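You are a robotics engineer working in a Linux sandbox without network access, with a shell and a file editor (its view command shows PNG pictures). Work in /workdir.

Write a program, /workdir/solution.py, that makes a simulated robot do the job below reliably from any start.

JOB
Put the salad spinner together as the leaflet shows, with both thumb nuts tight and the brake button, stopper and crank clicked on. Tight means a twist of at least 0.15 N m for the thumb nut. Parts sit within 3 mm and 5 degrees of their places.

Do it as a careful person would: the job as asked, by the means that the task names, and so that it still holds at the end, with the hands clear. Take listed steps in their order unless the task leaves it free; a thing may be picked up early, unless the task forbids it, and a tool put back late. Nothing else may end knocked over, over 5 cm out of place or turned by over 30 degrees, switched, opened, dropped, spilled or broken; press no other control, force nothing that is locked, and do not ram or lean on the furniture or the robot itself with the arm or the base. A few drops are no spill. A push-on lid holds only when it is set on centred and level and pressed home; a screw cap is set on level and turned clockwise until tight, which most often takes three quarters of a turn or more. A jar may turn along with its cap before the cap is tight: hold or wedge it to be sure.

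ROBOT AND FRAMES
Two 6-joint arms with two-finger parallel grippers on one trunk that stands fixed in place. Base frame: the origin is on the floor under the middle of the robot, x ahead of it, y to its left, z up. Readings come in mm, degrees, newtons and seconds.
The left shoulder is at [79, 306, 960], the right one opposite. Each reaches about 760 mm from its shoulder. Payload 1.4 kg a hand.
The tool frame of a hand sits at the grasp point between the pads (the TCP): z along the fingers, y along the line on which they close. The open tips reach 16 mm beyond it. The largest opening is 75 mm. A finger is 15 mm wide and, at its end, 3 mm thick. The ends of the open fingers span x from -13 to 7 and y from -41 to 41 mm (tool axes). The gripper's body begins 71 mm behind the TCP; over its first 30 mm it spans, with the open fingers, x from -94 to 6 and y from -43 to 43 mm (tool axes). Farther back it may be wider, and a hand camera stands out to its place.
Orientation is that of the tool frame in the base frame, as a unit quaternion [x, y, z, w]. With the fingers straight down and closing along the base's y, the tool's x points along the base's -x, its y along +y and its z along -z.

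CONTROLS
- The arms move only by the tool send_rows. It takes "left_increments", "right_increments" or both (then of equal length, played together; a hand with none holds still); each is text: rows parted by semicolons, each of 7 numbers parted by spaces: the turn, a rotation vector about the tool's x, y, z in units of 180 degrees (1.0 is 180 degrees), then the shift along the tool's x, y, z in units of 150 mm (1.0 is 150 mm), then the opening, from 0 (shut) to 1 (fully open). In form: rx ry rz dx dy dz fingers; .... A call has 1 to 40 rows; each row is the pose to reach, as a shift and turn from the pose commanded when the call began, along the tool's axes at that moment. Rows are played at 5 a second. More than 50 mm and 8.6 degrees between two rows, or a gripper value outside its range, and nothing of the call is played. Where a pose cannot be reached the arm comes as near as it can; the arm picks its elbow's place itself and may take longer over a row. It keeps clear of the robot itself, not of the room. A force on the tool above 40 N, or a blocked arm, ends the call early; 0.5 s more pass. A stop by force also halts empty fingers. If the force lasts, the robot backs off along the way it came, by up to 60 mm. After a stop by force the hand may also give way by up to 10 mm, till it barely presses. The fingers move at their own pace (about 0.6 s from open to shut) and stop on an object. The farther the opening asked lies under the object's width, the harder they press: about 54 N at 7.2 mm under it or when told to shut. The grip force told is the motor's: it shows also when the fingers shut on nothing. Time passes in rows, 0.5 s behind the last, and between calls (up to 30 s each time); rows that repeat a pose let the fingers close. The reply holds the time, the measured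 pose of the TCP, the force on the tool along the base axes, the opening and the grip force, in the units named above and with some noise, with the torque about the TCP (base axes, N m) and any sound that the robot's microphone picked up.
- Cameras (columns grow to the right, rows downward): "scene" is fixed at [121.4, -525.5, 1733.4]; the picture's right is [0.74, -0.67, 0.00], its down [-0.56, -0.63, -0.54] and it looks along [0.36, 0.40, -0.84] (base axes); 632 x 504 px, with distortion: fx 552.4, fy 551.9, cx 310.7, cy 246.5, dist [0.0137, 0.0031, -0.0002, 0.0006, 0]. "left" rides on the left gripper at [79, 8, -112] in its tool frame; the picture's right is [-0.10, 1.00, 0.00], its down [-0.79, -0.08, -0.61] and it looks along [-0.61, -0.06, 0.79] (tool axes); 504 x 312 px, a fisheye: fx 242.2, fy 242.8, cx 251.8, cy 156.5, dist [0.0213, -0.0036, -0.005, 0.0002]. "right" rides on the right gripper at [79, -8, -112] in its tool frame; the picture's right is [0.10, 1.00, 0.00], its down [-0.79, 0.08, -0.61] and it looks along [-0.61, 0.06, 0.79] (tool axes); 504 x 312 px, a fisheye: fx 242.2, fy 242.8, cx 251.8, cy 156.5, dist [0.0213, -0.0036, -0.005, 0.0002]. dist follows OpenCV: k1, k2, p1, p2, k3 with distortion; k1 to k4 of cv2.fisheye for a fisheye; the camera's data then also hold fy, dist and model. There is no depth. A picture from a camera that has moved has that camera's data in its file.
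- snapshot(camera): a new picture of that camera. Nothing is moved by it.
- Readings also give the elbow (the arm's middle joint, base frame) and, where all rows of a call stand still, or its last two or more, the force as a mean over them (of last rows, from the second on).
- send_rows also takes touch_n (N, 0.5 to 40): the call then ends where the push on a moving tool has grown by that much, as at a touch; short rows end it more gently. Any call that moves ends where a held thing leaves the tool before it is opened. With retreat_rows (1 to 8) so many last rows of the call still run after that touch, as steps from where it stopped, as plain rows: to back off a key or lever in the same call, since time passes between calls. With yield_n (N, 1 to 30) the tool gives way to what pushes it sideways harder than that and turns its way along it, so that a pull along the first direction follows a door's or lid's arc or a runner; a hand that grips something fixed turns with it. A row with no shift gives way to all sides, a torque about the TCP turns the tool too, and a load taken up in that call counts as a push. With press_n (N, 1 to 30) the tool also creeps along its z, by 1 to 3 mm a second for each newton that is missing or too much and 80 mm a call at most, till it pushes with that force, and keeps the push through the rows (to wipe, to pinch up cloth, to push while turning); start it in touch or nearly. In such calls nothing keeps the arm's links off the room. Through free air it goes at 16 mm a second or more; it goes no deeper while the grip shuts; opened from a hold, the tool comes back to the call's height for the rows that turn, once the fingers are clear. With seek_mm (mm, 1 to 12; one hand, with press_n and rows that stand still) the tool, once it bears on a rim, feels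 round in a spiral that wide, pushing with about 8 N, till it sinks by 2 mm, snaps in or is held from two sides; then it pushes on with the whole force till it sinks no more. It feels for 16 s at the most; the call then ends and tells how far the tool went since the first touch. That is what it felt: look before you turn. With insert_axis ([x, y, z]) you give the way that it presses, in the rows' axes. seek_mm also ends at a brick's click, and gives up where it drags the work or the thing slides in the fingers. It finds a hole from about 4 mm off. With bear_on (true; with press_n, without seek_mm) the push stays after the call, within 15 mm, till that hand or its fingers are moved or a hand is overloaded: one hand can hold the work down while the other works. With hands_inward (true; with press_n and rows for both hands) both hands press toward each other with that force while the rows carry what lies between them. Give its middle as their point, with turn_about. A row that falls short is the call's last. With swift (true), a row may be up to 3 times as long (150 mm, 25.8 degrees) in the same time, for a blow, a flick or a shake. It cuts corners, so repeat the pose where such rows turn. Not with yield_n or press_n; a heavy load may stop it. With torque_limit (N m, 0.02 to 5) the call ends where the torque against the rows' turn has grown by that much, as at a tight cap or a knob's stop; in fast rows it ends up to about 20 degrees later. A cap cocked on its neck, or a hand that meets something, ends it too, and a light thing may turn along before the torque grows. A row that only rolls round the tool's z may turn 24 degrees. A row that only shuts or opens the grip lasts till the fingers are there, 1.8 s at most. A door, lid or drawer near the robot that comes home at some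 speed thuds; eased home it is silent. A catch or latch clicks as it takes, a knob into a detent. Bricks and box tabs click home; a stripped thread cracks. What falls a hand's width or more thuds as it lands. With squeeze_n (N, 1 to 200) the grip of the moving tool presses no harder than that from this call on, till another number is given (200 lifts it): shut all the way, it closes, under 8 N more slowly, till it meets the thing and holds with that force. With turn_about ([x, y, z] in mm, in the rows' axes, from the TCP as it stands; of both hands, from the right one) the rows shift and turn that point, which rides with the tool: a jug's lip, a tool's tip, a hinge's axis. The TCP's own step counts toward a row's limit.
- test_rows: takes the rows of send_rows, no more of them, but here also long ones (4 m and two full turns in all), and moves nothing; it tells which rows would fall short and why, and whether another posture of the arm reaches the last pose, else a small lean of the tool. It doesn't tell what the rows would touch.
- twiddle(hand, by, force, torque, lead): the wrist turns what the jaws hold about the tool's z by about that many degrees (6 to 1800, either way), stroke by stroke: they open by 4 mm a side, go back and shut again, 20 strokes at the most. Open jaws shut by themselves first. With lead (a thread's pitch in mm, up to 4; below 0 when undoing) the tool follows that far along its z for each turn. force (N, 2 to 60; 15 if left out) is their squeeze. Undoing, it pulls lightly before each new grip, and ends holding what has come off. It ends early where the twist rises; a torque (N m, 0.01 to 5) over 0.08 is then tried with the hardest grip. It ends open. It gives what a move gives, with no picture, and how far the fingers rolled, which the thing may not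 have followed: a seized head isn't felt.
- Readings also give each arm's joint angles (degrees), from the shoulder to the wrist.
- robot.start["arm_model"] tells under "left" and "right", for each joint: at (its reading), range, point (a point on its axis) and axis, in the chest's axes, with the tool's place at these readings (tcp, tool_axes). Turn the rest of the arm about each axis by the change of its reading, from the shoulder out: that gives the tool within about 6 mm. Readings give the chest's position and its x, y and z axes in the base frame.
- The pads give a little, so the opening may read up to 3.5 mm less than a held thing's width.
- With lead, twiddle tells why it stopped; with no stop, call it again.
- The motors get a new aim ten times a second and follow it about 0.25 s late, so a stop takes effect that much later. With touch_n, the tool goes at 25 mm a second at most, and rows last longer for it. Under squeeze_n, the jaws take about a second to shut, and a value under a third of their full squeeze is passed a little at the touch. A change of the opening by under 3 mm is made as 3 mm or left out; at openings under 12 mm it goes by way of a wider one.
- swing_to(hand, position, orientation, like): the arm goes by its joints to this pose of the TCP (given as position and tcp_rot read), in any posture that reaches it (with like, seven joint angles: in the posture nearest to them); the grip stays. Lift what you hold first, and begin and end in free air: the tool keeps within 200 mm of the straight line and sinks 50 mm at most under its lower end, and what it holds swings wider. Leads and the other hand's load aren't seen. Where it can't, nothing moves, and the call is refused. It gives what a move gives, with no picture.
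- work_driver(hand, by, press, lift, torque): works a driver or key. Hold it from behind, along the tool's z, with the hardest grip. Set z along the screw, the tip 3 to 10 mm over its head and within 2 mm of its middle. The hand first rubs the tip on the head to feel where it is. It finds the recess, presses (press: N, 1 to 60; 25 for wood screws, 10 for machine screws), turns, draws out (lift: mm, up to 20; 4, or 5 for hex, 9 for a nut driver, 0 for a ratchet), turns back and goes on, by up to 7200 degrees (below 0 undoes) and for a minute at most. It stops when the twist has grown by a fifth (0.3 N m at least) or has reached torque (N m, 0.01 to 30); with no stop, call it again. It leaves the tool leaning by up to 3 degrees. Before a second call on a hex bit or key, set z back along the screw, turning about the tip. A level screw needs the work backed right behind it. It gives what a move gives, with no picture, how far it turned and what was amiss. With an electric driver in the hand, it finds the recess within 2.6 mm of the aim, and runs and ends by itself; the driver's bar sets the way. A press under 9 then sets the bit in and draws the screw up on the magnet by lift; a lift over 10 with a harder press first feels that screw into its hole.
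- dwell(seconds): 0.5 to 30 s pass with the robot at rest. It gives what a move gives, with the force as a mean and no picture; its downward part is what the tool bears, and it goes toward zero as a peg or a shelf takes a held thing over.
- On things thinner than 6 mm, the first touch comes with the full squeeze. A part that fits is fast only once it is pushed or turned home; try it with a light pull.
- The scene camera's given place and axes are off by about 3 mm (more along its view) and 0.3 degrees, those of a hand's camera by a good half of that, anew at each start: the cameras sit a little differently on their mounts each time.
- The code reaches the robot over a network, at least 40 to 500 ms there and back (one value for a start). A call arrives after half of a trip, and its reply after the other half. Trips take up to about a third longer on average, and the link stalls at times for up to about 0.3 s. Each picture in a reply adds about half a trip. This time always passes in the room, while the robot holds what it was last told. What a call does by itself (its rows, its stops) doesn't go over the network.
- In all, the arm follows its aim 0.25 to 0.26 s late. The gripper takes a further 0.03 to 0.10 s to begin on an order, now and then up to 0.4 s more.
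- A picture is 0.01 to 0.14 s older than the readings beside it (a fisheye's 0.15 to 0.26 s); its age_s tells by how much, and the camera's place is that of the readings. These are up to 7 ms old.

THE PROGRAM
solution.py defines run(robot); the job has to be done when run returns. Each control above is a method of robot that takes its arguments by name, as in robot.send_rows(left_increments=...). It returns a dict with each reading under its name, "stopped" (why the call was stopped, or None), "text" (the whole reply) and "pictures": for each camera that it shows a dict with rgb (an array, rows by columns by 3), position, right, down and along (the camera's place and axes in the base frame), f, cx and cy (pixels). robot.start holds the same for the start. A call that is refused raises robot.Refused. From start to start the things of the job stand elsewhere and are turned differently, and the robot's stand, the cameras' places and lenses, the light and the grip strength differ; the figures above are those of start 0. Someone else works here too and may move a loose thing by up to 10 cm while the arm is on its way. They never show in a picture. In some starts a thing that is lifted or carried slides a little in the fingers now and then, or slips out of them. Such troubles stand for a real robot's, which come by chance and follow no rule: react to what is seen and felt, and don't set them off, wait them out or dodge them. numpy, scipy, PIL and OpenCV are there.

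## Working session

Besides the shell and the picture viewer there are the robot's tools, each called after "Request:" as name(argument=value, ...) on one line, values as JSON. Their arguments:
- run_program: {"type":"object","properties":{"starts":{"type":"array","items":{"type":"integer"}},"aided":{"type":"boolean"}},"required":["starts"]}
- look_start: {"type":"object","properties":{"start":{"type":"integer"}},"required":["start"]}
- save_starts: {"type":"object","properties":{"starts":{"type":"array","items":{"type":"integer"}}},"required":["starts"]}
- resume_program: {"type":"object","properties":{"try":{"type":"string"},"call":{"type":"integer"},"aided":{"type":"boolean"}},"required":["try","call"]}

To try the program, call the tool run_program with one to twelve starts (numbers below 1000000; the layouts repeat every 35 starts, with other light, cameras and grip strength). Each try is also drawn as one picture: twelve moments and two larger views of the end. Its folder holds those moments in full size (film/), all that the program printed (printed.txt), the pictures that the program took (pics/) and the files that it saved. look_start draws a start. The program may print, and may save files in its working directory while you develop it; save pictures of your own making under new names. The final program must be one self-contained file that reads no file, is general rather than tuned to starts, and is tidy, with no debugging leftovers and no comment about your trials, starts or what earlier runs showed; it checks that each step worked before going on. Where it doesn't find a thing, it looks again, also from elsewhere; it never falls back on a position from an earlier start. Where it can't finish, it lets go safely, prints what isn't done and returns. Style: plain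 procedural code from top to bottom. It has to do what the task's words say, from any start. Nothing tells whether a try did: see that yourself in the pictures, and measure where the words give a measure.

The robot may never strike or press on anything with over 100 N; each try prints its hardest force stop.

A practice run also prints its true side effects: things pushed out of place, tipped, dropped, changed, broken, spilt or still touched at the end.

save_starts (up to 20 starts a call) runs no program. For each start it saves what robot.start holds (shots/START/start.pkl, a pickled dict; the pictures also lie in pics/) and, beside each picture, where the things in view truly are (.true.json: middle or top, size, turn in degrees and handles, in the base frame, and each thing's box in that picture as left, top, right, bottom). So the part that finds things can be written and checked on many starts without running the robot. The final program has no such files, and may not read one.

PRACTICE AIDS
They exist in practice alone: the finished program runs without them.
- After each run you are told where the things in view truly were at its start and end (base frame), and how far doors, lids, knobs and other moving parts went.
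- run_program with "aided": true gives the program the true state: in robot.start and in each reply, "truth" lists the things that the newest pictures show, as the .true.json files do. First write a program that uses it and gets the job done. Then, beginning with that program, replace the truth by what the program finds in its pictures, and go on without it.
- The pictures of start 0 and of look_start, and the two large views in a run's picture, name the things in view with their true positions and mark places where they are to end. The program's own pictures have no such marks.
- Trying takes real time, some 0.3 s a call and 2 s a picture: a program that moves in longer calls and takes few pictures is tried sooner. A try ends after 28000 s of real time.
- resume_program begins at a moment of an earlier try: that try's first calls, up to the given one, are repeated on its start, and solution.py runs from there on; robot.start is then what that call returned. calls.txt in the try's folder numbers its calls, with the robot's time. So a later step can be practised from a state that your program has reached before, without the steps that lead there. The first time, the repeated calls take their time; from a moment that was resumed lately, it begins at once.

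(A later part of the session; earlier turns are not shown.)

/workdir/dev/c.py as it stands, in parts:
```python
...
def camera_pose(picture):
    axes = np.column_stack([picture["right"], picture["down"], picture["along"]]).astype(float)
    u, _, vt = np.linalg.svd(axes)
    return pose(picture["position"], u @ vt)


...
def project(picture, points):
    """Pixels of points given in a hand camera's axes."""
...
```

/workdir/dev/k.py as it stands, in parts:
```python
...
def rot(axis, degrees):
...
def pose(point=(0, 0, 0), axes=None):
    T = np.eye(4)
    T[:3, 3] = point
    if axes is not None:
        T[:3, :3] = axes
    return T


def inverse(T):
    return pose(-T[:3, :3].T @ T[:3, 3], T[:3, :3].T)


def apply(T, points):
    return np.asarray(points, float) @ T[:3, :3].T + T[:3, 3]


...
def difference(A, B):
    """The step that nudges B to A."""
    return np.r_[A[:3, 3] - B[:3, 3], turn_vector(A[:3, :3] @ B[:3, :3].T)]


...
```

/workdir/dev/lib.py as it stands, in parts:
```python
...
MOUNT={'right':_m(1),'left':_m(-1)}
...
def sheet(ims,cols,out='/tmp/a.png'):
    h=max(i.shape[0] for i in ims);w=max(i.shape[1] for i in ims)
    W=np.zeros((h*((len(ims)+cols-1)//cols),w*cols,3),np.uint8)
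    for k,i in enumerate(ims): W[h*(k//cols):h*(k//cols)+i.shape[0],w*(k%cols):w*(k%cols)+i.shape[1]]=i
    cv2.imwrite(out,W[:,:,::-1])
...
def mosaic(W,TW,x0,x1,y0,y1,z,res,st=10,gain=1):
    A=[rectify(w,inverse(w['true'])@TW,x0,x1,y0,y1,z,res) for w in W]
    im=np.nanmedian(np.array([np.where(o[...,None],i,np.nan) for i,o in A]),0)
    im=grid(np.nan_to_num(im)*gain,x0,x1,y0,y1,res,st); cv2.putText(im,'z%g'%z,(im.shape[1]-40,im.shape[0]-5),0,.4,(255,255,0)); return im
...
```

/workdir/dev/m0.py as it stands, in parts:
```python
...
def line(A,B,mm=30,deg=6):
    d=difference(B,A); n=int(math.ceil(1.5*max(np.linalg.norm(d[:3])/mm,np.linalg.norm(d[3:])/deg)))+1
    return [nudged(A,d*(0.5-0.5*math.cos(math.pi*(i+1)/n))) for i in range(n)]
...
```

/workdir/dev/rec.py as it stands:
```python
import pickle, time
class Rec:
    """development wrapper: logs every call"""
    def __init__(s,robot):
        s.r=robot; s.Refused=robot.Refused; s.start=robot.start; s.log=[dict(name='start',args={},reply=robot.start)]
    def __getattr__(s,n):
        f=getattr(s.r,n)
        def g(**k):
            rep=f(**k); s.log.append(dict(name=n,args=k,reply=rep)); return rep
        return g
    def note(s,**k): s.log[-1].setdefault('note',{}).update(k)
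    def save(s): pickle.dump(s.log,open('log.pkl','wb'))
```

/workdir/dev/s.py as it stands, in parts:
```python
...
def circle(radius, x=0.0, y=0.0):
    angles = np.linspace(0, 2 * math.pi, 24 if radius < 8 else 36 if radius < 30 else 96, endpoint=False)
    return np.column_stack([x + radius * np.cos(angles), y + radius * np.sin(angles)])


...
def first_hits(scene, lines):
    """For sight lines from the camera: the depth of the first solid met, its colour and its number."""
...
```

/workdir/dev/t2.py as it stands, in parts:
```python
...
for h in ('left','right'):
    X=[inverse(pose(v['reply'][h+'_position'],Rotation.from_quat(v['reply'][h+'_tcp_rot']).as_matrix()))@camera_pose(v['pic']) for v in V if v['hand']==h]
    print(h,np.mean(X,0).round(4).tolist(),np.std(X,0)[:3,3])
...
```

```bash
cd /workdir; cat dev/x2.py dev/x3.py; cat dev/t9.py; ls runs/005_start17/pics | head -80; cat shots/17/pics/*scene*.true.json | head -c 3500
```

```text
from rec import Rec
def views(robot,hand,rng,P,n,zmin,zs,spread,tag):
    k=0
    while k<n:
        base=bearing(P-ARM_BASE[hand]); hd=base+rng.uniform(-95,95); tl=rng.uniform(-8,32)
        R=hand_axes(hd,tl); z=zmin+zs*rng.uniform(0,1)**2
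        ray=R@rot('y',-rng.uniform(17,30))@UP
        cam=R@np.array([79,0,-112.])
        d=(P[2]-z-cam[2])/ray[2]
        T=pose(P+np.r_[rng.uniform(-spread,spread,2),0]-ray*d-cam,R)
        if not ok(hand,T) or T[0,3]<200 or apply(T,[-94,0,-80])[0]>600: continue
        path=line(CMD[hand],T)
        if not all(ok(hand,t,1) for t in path): continue
        if k%2: path+=dither(hand,T)
        play(robot,hand,path+[T]*2); r=robot.dwell(seconds=0.5)
        print(tag,k,(joints_of(r,hand)-solve_joints(hand,T)).round(1),difference(measured(r,hand),T).round(1))
        robot.snapshot(camera=hand); robot.note(tag=tag,cmd=T,hand=hand); k+=1
def run(robot):
    robot=Rec(robot); rng=np.random.default_rng(1)
    tr={t['name']:np.array(t['centre']) for t in robot.start['truth']}
    home={'left':pose([300,330,950],DOWN),'right':pose([300,-330,950],DOWN)}
    for h in home: swing(robot,h,home[h])
    for h in home:
        for o in np.linspace(0,1,9):
            play(robot,h,[CMD[h]]*4,o); robot.dwell(seconds=0.5); robot.snapshot(camera=h); robot.note(tag='finger',hand=h,cmd=CMD[h])
    h='right'
    views(robot,h,rng,tr['spinner lid']+[0,-10,0],40,815,120,15,'lid')
    views(robot,h,rng,tr['brake button']+[0,-25,0],8,805,10,10,'button')
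    views(robot,h,rng,tr['crank wheel']+[-40,0,0],10,812,10,10,'crank')
    views(robot,h,rng,tr['brake spring'],6,812,10,10,'spring')
    play(robot,h,line(CMD[h],home[h])); play(robot,h,line(CMD[h],pose([330,-100,930],hand_axes(30,0))))
    views(robot,h,rng,tr['spinner bowl'],14,880,60,10,'bowl')
    play(robot,h,line(CMD[h],home[h]))
    h='left'
    views(robot,h,rng,tr['first spinner tray'],14,880,100,20,'tray')
    views(robot,h,rng,tr['spinner basket'],12,875,30,10,'basket')
    views(robot,h,rng,tr['gear cover'],12,875,10,10,'cover')
    play(robot,h,line(CMD[h],pose([280,300,900],DOWN)))
    views(robot,h,rng,tr['blue idler gear']+[0,-10,0],10,860,5,10,'gears')
    play(robot,h,line(CMD[h],home[h]))
    robot.save()
from rec import Rec
def run(robot):
    np.set_printoptions(precision=2,suppress=True,linewidth=200)
    robot=Rec(robot); h='right'
    T=pose([380,-150,880],hand_axes(30,10)); swing(robot,h,T); q0=solve_joints(h,T)
    def mq(r): return joints_of(r,h)-q0
    rng=np.random.default_rng(0)
    for amp,n,rep in((2.5,10,1),(2.5,20,1),(2,10,2),(1.6,16,2),(4,12,1)):
      E=[]
      for s in range(4):
        play(robot,h,[forward(h,q0+rng.uniform(-1.5,1.5,6))]*3)
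        P=[]
        for i in range(n): P+=[forward(h,q0+np.array([.4,1,-1,.5,.5,.4])*amp*(1-i/n)*(-1)**i*(.5 if i==0 else 1))]*rep
        r=play(robot,h,P+[T]*2); print('dither',amp,n,rep,mq(r),r[h+'_position']-T[:3,3],r['time'])
    for n in (2,4,8):
      for s in range(4):
        play(robot,h,[shifted(T,[0,0,15])]*1+[shifted(T,[0,0,30])]*3)
        r=play(robot,h,[shifted(T,[0,0,30-30*(i+1)/n]) for i in range(n)]+[T]); print('stroke',n,mq(r),r[h+'_position']-T[:3,3],r['time'])
    T=pose([380,-150,790],hand_axes(30,0)); play(robot,h,line(CMD[h],T),0.0)
    def show(tag,r): print(tag,r['stopped'],r['time'],r[h+'_position'],r[h+'_force'],r[h+'_ft_torque'],joints_of(r,h),[l for l in r['text'].split('\n') if not l.startswith(('left','right_','chest','time'))])
    for i in range(14):
        r=play(robot,h,[shifted(CMD[h],[0,0,-6])]*2); print(CMD[h][2,3],joints_of(r,h)-solve_joints(h,CMD[h]),r[h+'_position'],r[h+'_force'],r[h+'_ft_torque'])
    play(robot,h,line(CMD[h],T))
    r=play(robot,h,[shifted(T,[0,0,-5*i]) for i in range(1,16)],touch_n=3); show('touch',r)
    r=robot.send_rows(right_increments='0 0 0 0 0 0 0; 0 0 0 0 0 0 0'); show('still',r)
    r=robot.send_rows(right_increments='0 0 0 0 0 -0.2 0; 0 0 0 0 0 -0.2 0'); show('up30',r)
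    r=robot.send_rows(right_increments='; '.join(['0 0 0 0 0 0 0']*20),press_n=10); show('press',r)
    r=robot.send_rows(right_increments='0 0 0 0 0 0 0; 0 0 0 0 0 0 0'); show('still',r)
    r=robot.send_rows(right_increments='; '.join(['0 0 0 0 0 0 0']*20),press_n=25); show('press',r)
    r=robot.send_rows(right_increments='0 0 0 0 0 -0.2 0; 0 0 0 0 0 -0.2 0'); show('up30',r)
    r=robot.send_rows(right_increments='; '.join(['0 0 0 0 0 0 0']*20),press_n=10,seek_mm=4); show('seek',r)
    r=robot.send_rows(right_increments='0 0 0 0 0 -0.2 0; 0 0 0 0 0 -0.2 0'); show('up30',r)
    print(robot.test_rows(right_increments='0 0 0 0 0 0 0')['text'])
    robot.save()
from lib import *
W=pickle.load(open('dev/allviews.pkl','rb'))
L=[w for w in W if w['side']=='left']
def cover(P):
    return [solid('lime',rounded_box(P['x0'],P['x1'],-P['w'],P['w'],P['rn'],P['rf']),P['b'],P['h'],edges='s'),
      solid('lime',rounded_box(-12-P['ew'],-12+P['ew'],-P['el'],P['el']),P['b'],P['eh'],edges='s'),
      solid('dark',circle(P['hr'],54,0),P['h']-1,P['h'],edges='m')]+[solid('dark',circle(P['er'],-12,s*P['ey']),P['eh']-1,P['eh'],edges='m') for s in(-1,1)]
P=dict(x0=-25,x1=81,w=28,rn=5,rf=22,b=0,h=18,ew=10.5,el=56,eh=3,hr=5.2,er=3.6,ey=46)
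TC=pose([446,203+28,744],rot('z',-90)); K=[solid('basket',circle(55),0,72,circle(72),edges='')]; TK=pose([446,345,744],rot('z',-90))
G=[]
for w in L:
    T0=inverse(w['camera'])@TC; w['oth']=[(K,inverse(w['camera'])@TK)]
    d,cov,ql=fit(w,[cover(P)],lambda x:[T0@nudged(np.eye(4),x)],[15,15,10,3,3,5],reaches=(24,18,14,10,6,3,2,2),others=w['oth']); w['T']=T0@nudged(np.eye(4),d)
    if ql[0][0]>.6 and ql[0][1]>55: G.append(w)
print(len(G))
bundle(G,cover,P,[k for k in P if k not in('ey','h')],8,others=lambda w:w['oth'])
x=calib('left',G,TC,(5,5,.3,2))
for w in L: w['true']=calcam('left',x,solve_joints('left',w['camera']@inverse(MOUNT['left'])))
pickle.dump(W,open('dev/allviews.pkl','wb'))
off=np.r_[x[13:15],0]
def small(name,build,P,free,p,side,yaw=-90,n=14,maxd=300):
    U=[]
    for w in W:
        if w['side']!=side: continue
        T0=inverse(w['true'])@pose(p,rot('z',yaw))
        if np.linalg.norm(T0[:3,3])>maxd: continue
        d,cov,ql=fit(w,[build(P)],lambda x:[T0@nudged(np.eye(4),x)],[4,4,.5,.1,.1,.1],reaches=(8,6,3,2)); w['T']=T0@nudged(np.eye(4),d)
        if ql[0][0]>.5 and ql[0][1]>n: U.append((w,(w['true']@w['T'])[:3,3]))
    p=np.median([u[1] for u in U],0)*[1,1,0]+[0,0,p[2]]; U=[u[0] for u in U]
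    print(name,len(U),p,end=' ')
    for it in range(6):
        for w in U: w['T']=inverse(w['true'])@pose(p,rot('z',yaw))
        bundle(U,build,P,free,1,spread=(.8,.8,.4,.1,.1,.1),verbose=it==5)
        p=np.median([(w['true']@w['T'])[:3,3] for w in U],0)*[1,1,0]+[0,0,p[2]]
    U.sort(key=lambda w:np.linalg.norm(w['T'][:3,3])); return [draw(w,size=180) for w in (U[0],U[len(U)//3])]
I=[]
def gear(c): return lambda P:[solid(c,circle(P['r']),P['b'],P['h'],edges='so')]+([solid('dark',circle(P['hr']),P['h']-1,P['h'],edges='m')] if c!='white' else [solid(c,circle(P['hr']),P['h'],P['sh'],edges='s')])
I+=small('yellow',gear('yellow'),dict(r=12.5,b=0,h=10,hr=4),['r','b','h','hr'],off+[320,380,750],'left')
I+=small('blue',gear('blue'),dict(r=10.5,b=0,h=10,hr=3),['r','b','h','hr'],off+[320,310,750],'left')
I+=small('white',gear('white'),dict(r=22.5,b=0,h=10,hr=4.5,sh=32),['r','b','h','sh'],off+[320,225,750],'left')
I+=small('button',lambda P:[solid('red',circle(P['r']),P['b'],P['h'],edges='s')],dict(r=14,b=0,h=21),['r','b','h'],[338,-332,744],'right')
I+=small('stopper',lambda P:[solid('orange',circle(P['r']),P['b'],P['h'],edges='s')],dict(r=11,b=6,h=20),['r','b','h'],[340,-389,744],'right')
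I+=small('nut',lambda P:[solid('black',circle(P['r']),P['m'],P['h'],edges='s'),solid('black',circle(P['r2']),P['b'],P['m'],edges='s')],dict(r=12.5,b=0,h=28,m=17,r2=7),['r','b','h','m','r2'],[453,-423,744],'right')
I+=small('crank',lambda P:[solid('white',circle(P['r']),P['b'],P['h'],edges='s'),solid('lime',circle(P['kr'],P['kx'],P['ky']),P['kb'],P['kh'],edges='s')],dict(r=26,b=0,h=10,kr=6.5,kx=18,ky=6,kb=11,kh=35),['r','b','h','kr','kx','ky','kb','kh'],[526,-421,744],'right',-88)
I+=[draw(w,size=180) for w in G[:2]]
sheet(I,8)
000_left.json
000_left.png
000_right.json
000_right.png
000_scene.json
000_scene.png
006_left.json
006_left.png
009_left.json
009_left.png
013_left.json
013_left.png
016_left.json
016_left.png
020_left.json
020_left.png
023_left.json
023_left.png
027_left.json
027_left.png
030_left.json
030_left.png
034_left.json
034_left.png
037_right.json
037_right.png
041_right.json
041_right.png
044_right.json
044_right.png
048_right.json
048_right.png
051_right.json
051_right.png
055_right.json
055_right.png
058_right.json
058_right.png
062_right.json
062_right.png
065_right.json
065_right.png
069_right.json
069_right.png
073_right.json
073_right.png
077_right.json
077_right.png
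081_right.json
081_right.png
085_right.json
085_right.png
089_right.json
089_right.png
093_right.json
093_right.png
097_right.json
097_right.png
101_right.json
101_right.png
105_right.json
105_right.png
108_right.json
108_right.png
112_right.json
112_right.png
116_right.json
116_right.png
119_right.json
119_right.png
123_right.json
123_right.png
126_right.json
126_right.png
130_right.json
130_right.png
135_right.json
135_right.png
138_right.json
138_right.png
{"time_s": 0.0, "things": [{"name": "spinner bowl", "centre": [371.0, -36.0, 790.0], "size": [172.0, 184.0, 101.0], "yaw": -17.0, "tilt": 0, "foot_top_z": [740.0, 841.0], "box": [269, 163, 383, 263]}, {"name": "spinner basket", "centre": [446.0, 345.0, 792.0], "size": [144.0, 140.0, 95.0], "yaw": -90.0, "tilt": 0, "foot_top_z": [744.0, 839.0], "box": [81, 288, 219, 406]}, {"name": "spinner lid", "centre": [464.0, -277.0, 758.0], "size": [175.0, 188.0, 28.0], "yaw": -88.0, "tilt": 0, "foot_top_z": [744.0, 772.0], "box": [271, 159, 371, 195]}, {"name": "yellow pinion", "centre": [320.0, 380.0, 755.0], "size": [20.0, 23.0, 10.0], "yaw": -90.0, "tilt": 0, "foot_top_z": [750.0, 760.0], "box": [235, 395, 261, 420]}, {"name": "blue idler gear", "centre": [320.0, 310.0, 755.0], "size": [19.0, 19.0, 10.0], "yaw": -90.0, "tilt": 0, "foot_top_z": [750.0, 760.0], "box": [264, 358, 284, 378]}, {"name": "white drive gear", "centre": [320.0, 225.0, 766.0], "size": [43.0, 43.0, 32.0], "yaw": -90.0, "tilt": 0, "foot_top_z": [750.0, 782.0], "box": [282, 307, 320, 342]}, {"name": "gear cover", "centre": [446.0, 203.0, 753.0], "size": [106.0, 112.0, 18.0], "yaw": -90.0, "tilt": 0, "foot_top_z": [744.0, 762.0], "box": [160, 276, 247, 336]}, {"name": "brake spring", "centre": [278.0, -183.0, 753.0], "size": [13.0, 13.0, 26.0], "yaw": -123.0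, "tilt": 0, "foot_top_z": [740.0, 766.0], "box": [403, 199, 412, 215]}, {"name": "thumb nut", "centre": [453.0, -423.0, 758.0], "size": [25.0, 25.0, 28.0], "yaw": -88.0, "tilt": 0, "foot_top_z": [744.0, 772.0], "box": [343, 142, 355, 158]}, {"name": "thumb nut", "centre": [395.0, -425.0, 758.0], "size": [25.0, 25.0, 28.0], "yaw": -88.0, "tilt": 0, "foot_top_z": [744.0, 772.0], "box": [370, 144, 383, 161]}, {"name": "crank wheel", "centre": [526.0, -421.0, 761.0], "size": [52.0, 52.0, 35.0], "yaw": -88.0, "tilt": 0, "foot_top_z": [744.0, 779.0], "box": [302, 134, 327, 158]}, {"name": "brake button", "centre": [338.0, -332.0, 754.0], "size": [28.0, 27.0, 21.0], "yaw": -88.0, "tilt": 0, "foot_top_z": [744.0, 765.0], "box": [386, 166, 401, 181]}, {"name": "rinse stopper", "centre": [340.0, -389.0, 754.0], "size": [22.0, 22.0, 20.0], "yaw": -88.0, "tilt": 0, "foot_top_z": [744.0, 764.0], "box": [393, 157, 405, 167]}, {"name": "second spinner tray", "centre": [438.0, -324.0, 747.0], "size": [290.0, 260.0, 15.0], "yaw": -88.0, "tilt": 0, "foot_top_z": [740.0, 755.0], "box": [252, 141, 420, 210]}, {"name": "first spinner tray", "centre": [400.0, 285.0, 748.0], "size": [290.0, 260.0, 16.0], "yaw": -90.0, "tilt": 0, "foot_top_z": [740.0, 756.0], "box": [48, 271, 358, 461]}]}
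```

View /workdir/start0/pics/000_scene.png

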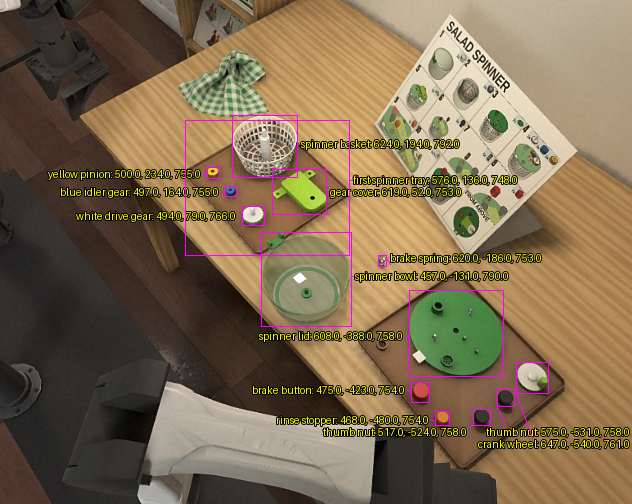

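```bash
cd /workdir; cat > dev/t10.py <<'E'
from lib import *
W=pickle.load(open('dev/allviews.pkl','rb'))
print(len(W), W[0].keys())
B=[w for w in W if w.get('tag')=='bowl']
print(len(B))
sheet([np.clip(w['image'],0,255).astype(np.uint8) for w in B[:9]],3)
for w in B: print(w['true'][:3,3])
E
python3 dev/t10.py; cat tab.py; python3 tab.py | head -60
```

```text
126 dict_keys(['picture', 'image', 'hand', 'camera', 'side', 'q', 'tag', 'true'])
14
[ 208.38 -155.78  969.39]
[ 397.48 -141.14  984.55]
[ 331.01 -128.59 1019.26]
[ 264.56  -85.92 1033.1 ]
[ 273.38   31.23 1051.12]
[ 328.46 -172.3   983.7 ]
[261.78 -31.08 998.99]
[ 207.67 -162.41  971.96]
[270.66  22.43 982.93]
[ 351.23 -216.28  976.34]
[164.61  44.63 945.26]
[ 267.06 -167.73  936.63]
[149.05 -35.25 941.1 ]
[ 339.   -209.67  997.61]
import json,glob,pickle,numpy as np
for s in range(40):
    T={}
    for c in ('scene','left','right'):
        for t in json.load(open(f'shots/{s}/pics/000_{c}.true.json'))['things']:
            n=t['name']
            if n=='thumb nut' and n in T and T[n]['centre']!=t['centre']: n='nut2'
            T[n]=t
    d=pickle.load(open(f'shots/{s}/start.pkl','rb'))
    def f(n):
        if n not in T: return '-'
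        t=T[n]; return '%4d %4d %3d y%4d'%(*t['centre'],t['yaw'])+(' t%d'%t['tilt'] if t['tilt'] else '')
    print(s,'bowl',f('spinner bowl'),'|bask',f('spinner basket'),'|lid',f('spinner lid'),'|spr',f('brake spring'),'|cam',d['pictures']['scene']['position'].round(),round(d['pictures']['scene']['f']),d['left_position'],d['right_position'], [n for n in T if n not in ('spinner bowl','spinner basket','spinner lid','brake spring','yellow pinion','blue idler gear','white drive gear','gear cover','thumb nut','nut2','crank wheel','brake button','rinse stopper')])
0 bowl  457 -131 790 y 178 |bask  624  194 792 y -92 |lid  608 -388 758 y -97 |spr  620 -186 753 y  48 |cam [ 121. -526. 1733.] 552 [300.4, 392.2, 974.3] [199.9, -515.0, 976.9] ['first spinner tray']
1 bowl  429   49 790 y-107 |bask  477  388 792 y -87 |lid  484 -235 758 y -73 |spr  493  -90 753 y -99 |cam [  36.  852. 1209.] 687 [294.1, 157.4, 1018.5] [311.5, -113.8, 978.2] ['second spinner tray', 'first spinner tray']
2 bowl  561  -20 790 y  66 |bask  563  349 792 y -91 |lid  622 -284 758 y -92 |spr  413  -71 753 y-175 |cam [ 100.  837. 1113.] 662 [315.6, 108.4, 978.3] [249.8, -479.7, 1001.4] ['first spinner tray']
3 bowl  426  -79 790 y -74 |bask  496  295 792 y -90 |lid  491 -312 758 y -86 |spr  301 -245 753 y 167 |cam [  -8.  749. 1197.] 643 [268.9, 44.8, 1010.3] [329.9, -215.4, 977.8] ['second spinner tray', 'first spinner tray']
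4 bowl  412  -34 790 y  86 |bask  561  309 792 y -87 |lid  541 -272 758 y -84 |spr  363 -158 753 y-103 |cam [ 125.  675. 1468.] 687 [313.1, 108.7, 978.5] [356.2, -229.9, 977.6] ['second spinner tray', 'first spinner tray']
5 bowl  487   -5 790 y -89 |bask  484  327 792 y -86 |lid  500 -301 758 y -91 |spr  446 -120 753 y 105 |cam [ 128.  854. 1217.] 643 [252.6, 100.9, 1012.9] [292.8, -157.4, 976.3] ['second spinner tray', 'first spinner tray']
6 bowl  417    7 790 y -70 |bask  546  345 792 y -90 |lid  566 -237 758 y -84 |spr  416 -196 757 y  53 |cam [-312.  541. 1804.] 687 [309.3, 120.6, 978.7] [256.5, -473.8, 1008.7] ['first spinner tray', 'second spinner tray']
7 bowl  536  -24 790 y -91 |bask  529  322 792 y -94 |lid  524 -306 758 y -89 |spr  354  -94 753 y -55 |cam [ 246. -204. 1875.] 583 [278.3, 433.7, 975.1] [240.3, -486.3, 975.2] ['first spinner tray', 'second spinner tray']
8 bowl  524 -144 790 y -92 |bask  565  217 792 y -93 |lid  523 -374 758 y -90 |spr  390 -204 753 y  62 |cam [-2.000e+00 -1.790e+02  2.177e+03] 671 [301.0, 391.9, 974.7] [316.1, -235.2, 996.9] ['second spinner tray', 'first spinner tray', 'green napkin']
9 bowl  402 -107 790 y -85 |bask  442  225 792 y -92 |lid  416 -380 758 y -86 |spr  439 -225 753 y-116 |cam [  98.  735. 1230.] 687 [272.2, 16.3, 979.3] [279.8, -333.5, 976.8] ['second spinner tray', 'first spinner tray']
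10 bowl  524   35 790 y 115 |bask  576  403 792 y -90 |lid  598 -206 758 y -85 |spr  400 -109 753 y -32 |cam [ 358. -560. 1699.] 507 [297.8, 149.8, 1012.2] [268.6, -457.2, 974.3] ['first spinner tray', 'second spinner tray']
11 bowl  476  -17 790 y -88 |bask  491  320 792 y -93 |lid  500 -237 758 y -94 |spr  329  -84 753 y 144 |cam [  57. -116. 2178.] 687 [260.7, 74.7, 1016.1] [284.6, -172.4, 1016.8] ['second spinner tray', 'first spinner tray']
12 bowl  517   16 790 y-153 |bask  520  383 792 y -88 |lid  539 -249 758 y -87 |spr  355  -98 753 y-105 |cam [ 312.  940. 1346.] 591 [306.7, 127.6, 977.9] [260.7, -470.0, 974.1] ['first spinner tray', 'second spinner tray']
13 bowl  439  -28 790 y  17 |bask  432  330 792 y -88 |lid  449 -287 758 y -93 |spr  306 -211 757 y-120 |cam [ 449.  782. 1545.] 545 [261.8, 81.4, 1010.3] [280.7, -179.9, 1020.4] ['second spinner tray', 'first spinner tray']
14 bowl  555  -72 790 y -78 |bask  565  260 792 y -88 |lid  608 -370 758 y-101 |spr  447 -207 753 y -85 |cam [ 212.  724. 1406.] 626 [261.4, 71.3, 979.7] [336.7, -203.1, 976.4] ['first spinner tray', 'second spinner tray']
15 bowl  471   -9 790 y  90 |bask  516  328 792 y -89 |lid  518 -276 758 y -91 |spr  471 -146 753 y 140 |cam [-698. 1684. 1803.] 687 [309.3, 121.3, 978.5] [289.4, -166.2, 977.2] ['first spinner tray', 'second spinner tray']
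16 bowl  411  -64 790 y -87 |bask  538  282 792 y -93 |lid  525 -320 758 y -90 |spr  586 -153 753 y 161 |cam [-693. 1612. 1764.] 687 [270.9, 32.2, 979.5] [324.7, -222.3, 977.8] ['second spinner tray', 'first spinner tray']
17 bowl  371  -36 790 y -17 |bask  446  345 792 y -90 |lid  464 -277 758 y -88 |spr  278 -183 753 y-123 |cam [  79.  875. 1212.] 687 [260.4, 74.1, 979.7] [295.3, -154.7, 977.7] ['second spinner tray', 'first spinner tray']
18 bowl  427 -169 790 y 172 |bask  417  204 792 y -91 |lid  472 -394 758 y -92 |spr  288 -267 753 y  84 |cam [ 120.  746. 1219.] 687 [272.4, 8.3, 981.0] [333.9, -301.1, 1009.0] ['first spinner tray', 'second spinner tray', 'salad spinner leaflet']
19 bowl  478 -144 790 y -90 |bask  514  174 792 y -86 |lid  523 -454 758 y -88 |spr  377 -276 753 y-158 |cam [  89.  718. 1874.] 680 [273.0, 3.0, 980.0] [175.8, -527.4, 975.1] ['first spinner tray', 'second spinner tray']
20 bowl  447 -109 790 y  18 |bask  463  256 792 y -90 |lid  498 -388 758 y -95 |spr  299 -326 753 y  24 |cam [ -42.  386. 1626.] 594 [272.1, 26.4, 979.4] [321.1, -271.7, 977.7] ['second spinner tray', 'first spinner tray']
21 bowl  456  -85 790 y 165 |bask  496  245 792 y -90 |lid  494 -366 758 y -88 |spr  461 -223 753 y-150 |cam [ 394.  704. 1477.] 588 [272.9, 4.9, 980.8] [324.7, -224.9, 977.7] ['second spinner tray', 'first spinner tray']
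22 bowl  533   -6 790 y 102 |bask  614  335 792 y -91 |lid  581 -288 758 y -88 |spr  409 -213 753 y  66 |cam [ 273. -103. 1883.] 497 [275.0, 443.2, 975.1] [248.7, -480.3, 975.1] ['second spinner tray', 'first spinner tray']
23 bowl  471   -5 790 y -84 |bask  516  315 792 y -89 |lid  511 -268 758 y -98 |spr  515 -124 753 y   5 |cam [ 145.  816. 1156.] 687 [304.9, 132.9, 977.0] [306.1, -133.7, 1002.1] ['first spinner tray', 'second spinner tray']
24 bowl  406   -7 790 y  -7 |bask  475  345 792 y -86 |lid  521 -274 758 y-103 |spr  303 -177 753 y-122 |cam [  20.    4. 1489.] 256 [304.8, 131.5, 1009.1] [248.7, -107.8, 1023.0] ['first spinner tray', 'second spinner tray']
25 bowl  536  -18 790 y -97 |bask  560  363 792 y -88 |lid  611 -267 758 y -97 |spr  454 -189 753 y -68 |cam [ 425. -576. 1725.] 493 [315.8, 101.9, 978.9] [253.9, -473.9, 974.6] ['first spinner tray', 'second spinner tray']
26 bowl  430 -146 790 y -87 |bask  411  236 792 y -88 |lid  438 -375 758 y -84 |spr  254 -222 753 y  33 |cam [-152.  653. 1190.] 687 [269.4, -13.2, 978.5] [323.0, -323.0, 977.1] ['second spinner tray', 'first spinner tray']
27 bowl  580   41 790 y  83 |bask  572  397 792 y -88 |lid  601 -240 758 y -90 |spr  450  -20 753 y -94 |cam [ 115.  190. 2197.] 644 [303.7, 134.2, 978.4] [267.4, -461.8, 976.4] ['first spinner tray', 'second spinner tray']
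28 bowl  514   54 790 y -89 |bask  556  369 792 y -90 |lid  542 -197 758 y -83 |spr  368  -60 753 y 108 |cam [ 170.  916. 1841.] 687 [260.5, 470.2, 993.7] [267.6, -456.6, 1023.8] ['first spinner tray', 'second spinner tray']
29 bowl  408 -146 790 y  65 |bask  469  197 792 y -90 |lid  480 -395 758 y -78 |spr - |cam [-214.  560. 1804.] 687 [272.7, 1.8, 980.9] [177.0, -529.3, 1023.1] ['first spinner tray', 'second spinner tray']
30 bowl  372  -15 790 y-113 |bask  489  340 792 y -88 |lid  504 -268 758 y -81 |spr  551  -81 753 y -74 |cam [ 215.  898. 1148.] 648 [262.1, 79.3, 1009.8] [286.1, -171.7, 1001.0] ['second spinner tray', 'first spinner tray']
31 bowl  598   43 790 y  76 |bask  583  399 792 y -89 |lid  597 -210 758 y -76 |spr  422  -35 753 y  81 |cam [ 127.  981. 1750.] 687 [260.6, 469.8, 974.0] [264.7, -457.0, 974.0] ['first spinner tray', 'second spinner tray']
32 bowl  466  -53 790 y   0 |bask  546  295 792 y -90 |lid  513 -333 758 y -79 |spr  434 -194 753 y  -1 |cam [  13.  805. 1109.] 687 [287.2, 418.3, 975.5] [314.8, -237.1, 977.3] ['second spinner tray', 'first spinner tray']
33 bowl  386  -59 790 y -95 |bask  460  267 792 y -91 |lid  449 -284 758 y -85 |spr  257 -209 753 y-109 |cam [  -6.  765. 1065.] 687 [266.6, 59.7, 978.4] [308.2, -245.8, 976.7] ['second spinner tray', 'first spinner tray']
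34 bowl  464   -1 790 y 112 |bask  568  343 792 y -92 |lid  586 -247 758 y -91 |spr  438 -212 757 y -48 |cam [  62.  875. 1143.] 687 [317.3, 110.8, 977.6] [255.5, -476.1, 1015.3] ['first spinner tray', 'second spinner tray']
35 bowl  457 -131 790 y 178 |bask  624  194 792 y -92 |lid  608 -388 758 y -97 |spr  620 -186 753 y  48 |cam [ 424.  684. 1563.] 580 [300.6, 391.8, 976.1] [200.1, -515.5, 977.1] ['first spinner tray']
36 bowl  429   49 790 y-107 |bask  477  388 792 y -87 |lid  484 -235 758 y -73 |spr  493  -90 753 y -99 |cam [  25. -433. 1686.] 514 [262.5, 462.0, 978.1] [312.5, -115.2, 978.1] ['first spinner tray', 'second spinner tray', 'green napkin']
37 bowl  561  -20 790 y  66 |bask  562  349 792 y -91 |lid  622 -283 758 y -92 |spr  413  -71 753 y-175 |cam [ 319. -296. 1849.] 643 [259.2, 82.7, 1006.5] [250.3, -479.6, 981.3] ['first spinner tray', 'second spinner tray']
38 bowl  426  -79 790 y -74 |bask  496  295 792 y -90 |lid  491 -312 758 y -86 |spr  301 -245 753 y 167 |cam [   4.  767. 1158.] 662 [264.3, 59.9, 980.3] [337.4, -294.1, 977.5] ['second spinner tray', 'first spinner tray']
39 bowl  412  -34 790 y  86 |bask  561  309 792 y -87 |lid  541 -272 758 y -84 |spr  363 -158 753 y-103 |cam [  69. -175. 2178.] 687 [282.8, 434.4, 976.3] [295.4, -153.7, 977.2] ['second spinner tray', 'first spinner tray']
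```

View /tmp/a.png

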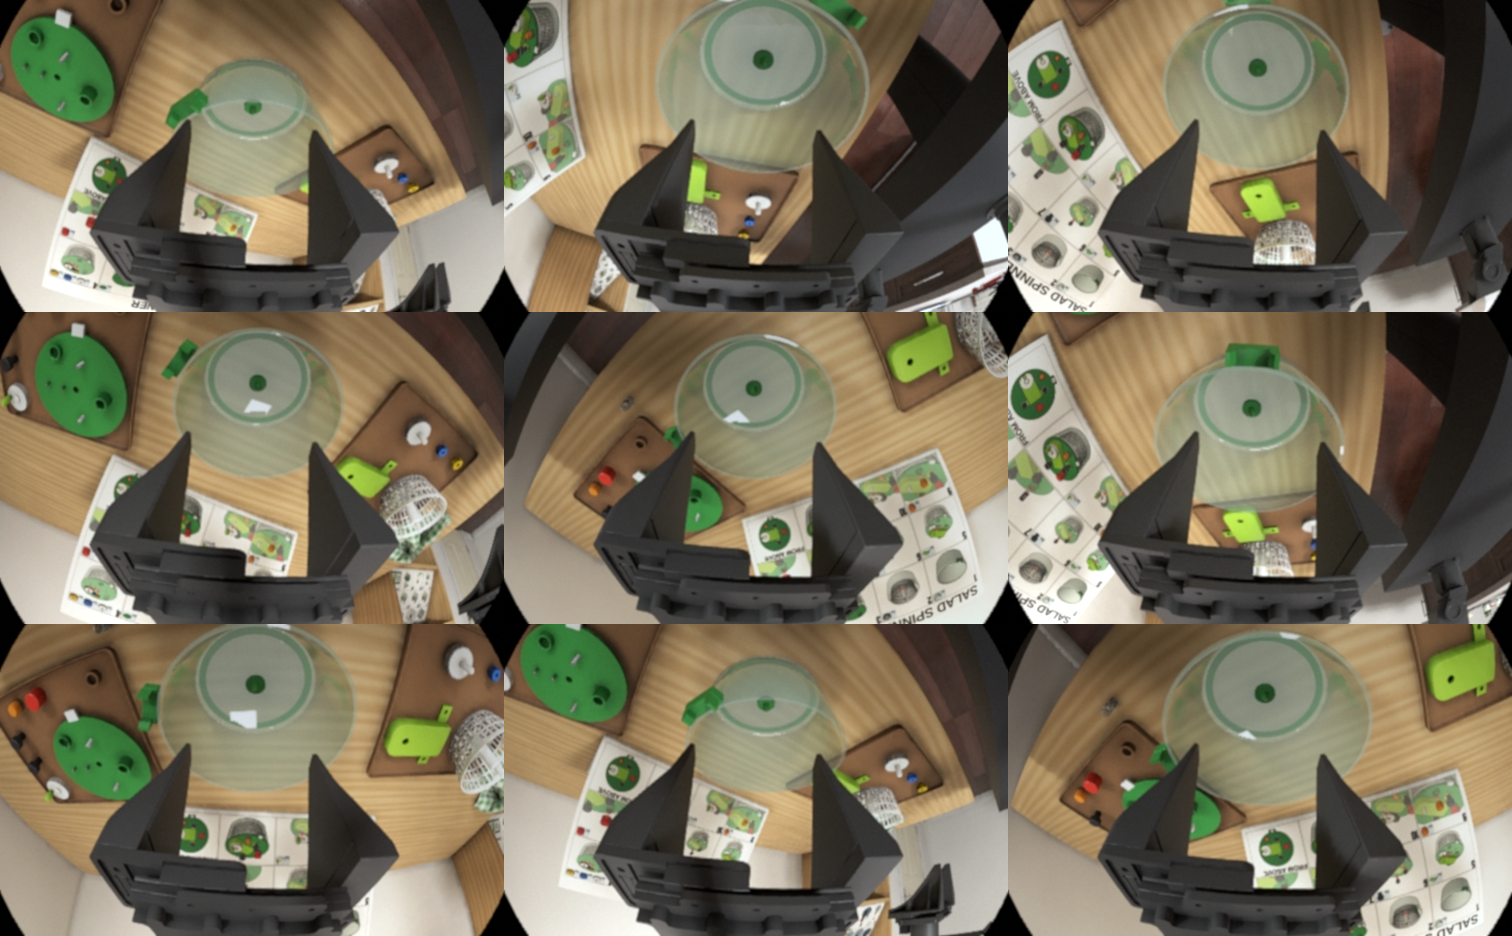

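```bash
cd /workdir; cat > dev/t10.py <<'E'
from lib import *
W=pickle.load(open('dev/allviews.pkl','rb'))
B=[w for w in W if w.get('tag')=='bowl']
TB=pose([371+6*math.sin(math.radians(17)),-36+6*math.cos(math.radians(17)),740],rot('z',-17))
I=[mosaic(B,TB,-110,110,-110,110,z,.5,20) for z in (2,8,14,86,92,98)]
sheet(I,3)
E
python3 dev/t10.py
```

```text
(no output)
```

View /tmp/a.png

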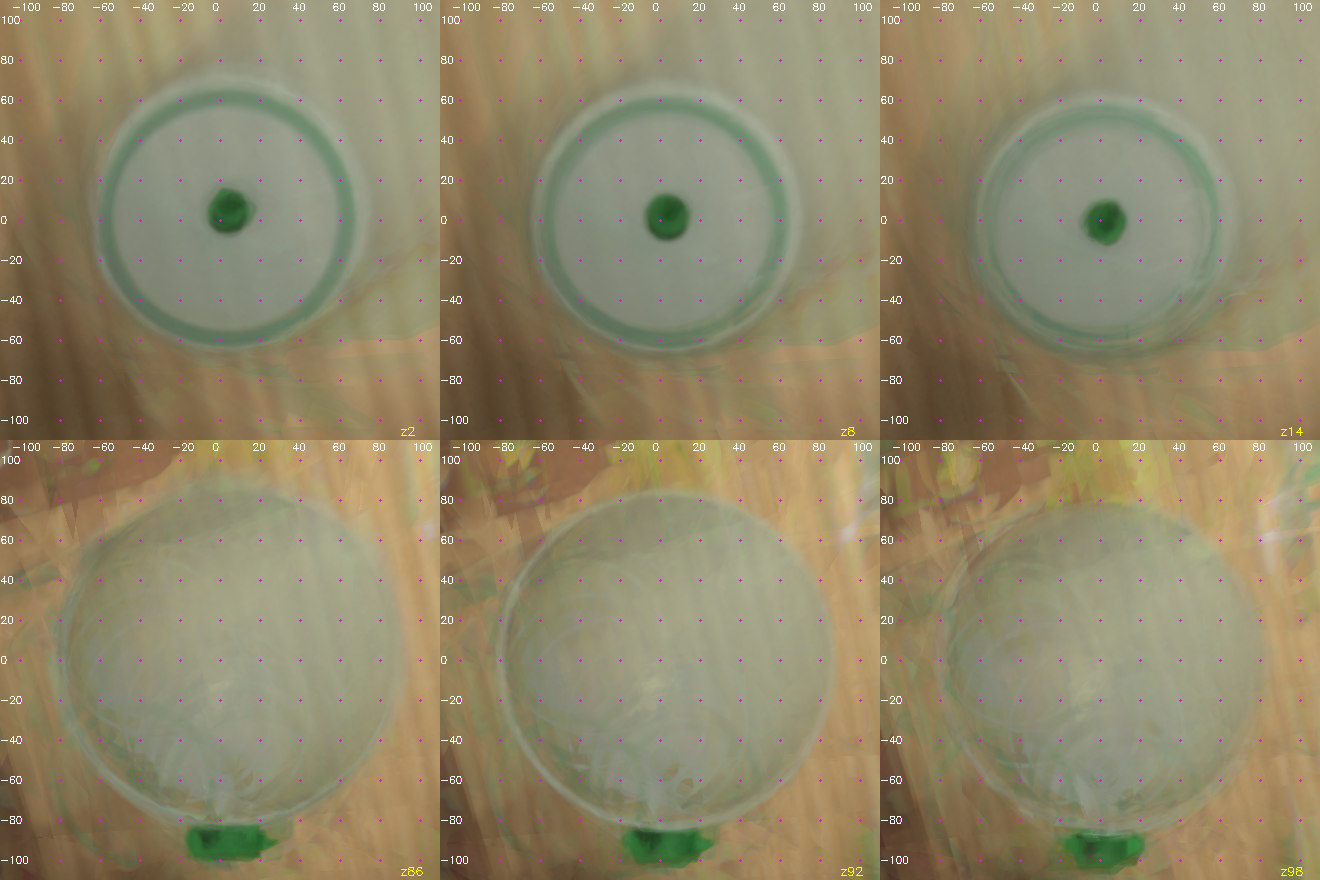

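```bash
cd /workdir; cat > dev/t10.py <<'E'
from lib import *
W=pickle.load(open('dev/allviews.pkl','rb'))
B=[w for w in W if w['side']=='right']
TB=pose([371+6*math.sin(math.radians(17)),-36+6*math.cos(math.radians(17)),740],rot('z',-17))@pose([3,0,0])
def crop(w,p,r,size=215):
    c=apply(inverse(w['true']),p); u=project(w['picture'],c); rr=r*242/np.linalg.norm(c)
    if not(10<u[0]<494 and 5<u[1]<220): return None
    if first_hits(w['hand'],(c/np.linalg.norm(c))[None])[2][0]>=0: return None
    sc=size/2/rr; A=np.array([[-sc,0,size/2+sc*u[0]],[0,-sc,size/2+sc*u[1]]])
    return np.linalg.norm(c),cv2.warpAffine(np.clip(w['image']*1.3,0,255).astype(np.uint8),A,(size,size),flags=cv2.INTER_CUBIC)
I=[]
for p,r in (([0,-92,92],30),([0,0,10],22)):
    C=[c for c in (crop(w,apply(TB,p),r) for w in B) if c]; C.sort(key=lambda c:c[0]); I+=[c[1] for c in C[:14]]
sheet(I,7)
E
python3 dev/t10.py
```

```text
(no output)
```

View /tmp/a.png

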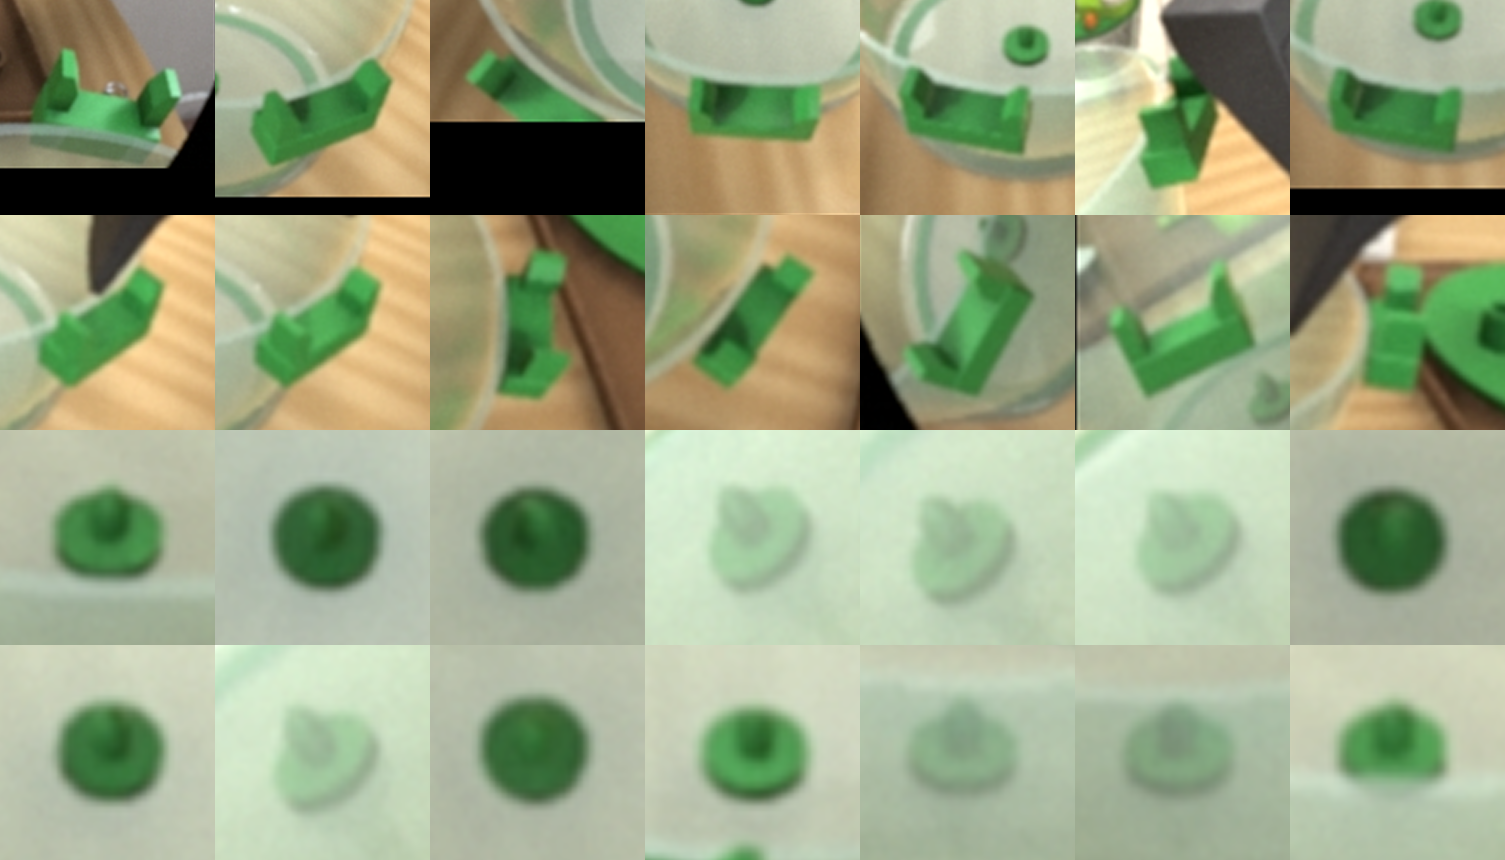

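```bash
cd /workdir
cat > dev/t11.py <<'E'
from lib import *
I=[]
M={h:[] for h in MOUNT}
for s in range(35):
    d=pickle.load(open(f'shots/{s}/start.pkl','rb')); p=d['pictures']['scene']
    for h in M:
        T=pose(d[h+'_position'],Rotation.from_quat(d[h+'_tcp_rot']).as_matrix()); M[h].append(np.r_[difference(inverse(T)@camera_pose(d['pictures'][h]),MOUNT[h]),d['pictures'][h]['f'],d['pictures'][h]['cx'],d['chest position']])
    res=4.; Y,X=np.meshgrid(np.arange(560,-660,-res),np.arange(900,100,-res)); P=apply(inverse(camera_pose(p)),np.stack([X,Y,X*0+740],-1))
    if p.get('model','')=='fisheye': uv=project(p,P)
    else: uv=np.stack([p['cx']+p['f']*P[...,0]/P[...,2],p['cy']+p['f']*P[...,1]/P[...,2]],-1)
    im=cv2.remap(p['rgb'],uv[...,0].astype('f'),uv[...,1].astype('f'),cv2.INTER_LINEAR)
    for x in (200,300,400): cv2.line(im,(0,int((900-x)/res)),(12,int((900-x)/res)),(0,255,255)); cv2.circle(im,(140,int((900-x)/res)),1,(0,255,255),-1)
    cv2.putText(im,str(s),(2,12),0,.45,(255,255,0)); I.append(im)
sheet(I,5)
for h in M: print(np.mean(M[h],0),np.std(M[h],0))
print(d['pictures']['left']['right'],d['pictures']['left']['position'])
E
python3 dev/t11.py
```

```text
[  0.02   0.2    0.12  -0.01  -0.01   0.02 242.2  251.8   -0.01   0.02 960.01] [0.29 0.28 0.11 0.06 0.08 0.05 0.   0.   0.09 0.1  0.1 ]
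[ -0.08  -0.17   0.03  -0.    -0.01  -0.   242.2  251.8   -0.01   0.02 960.01] [0.49 0.57 0.13 0.06 0.09 0.06 0.   0.   0.09 0.1  0.1 ]
[0.1  0.99 0.01] [ 238.3  117.5 1089.6]
```

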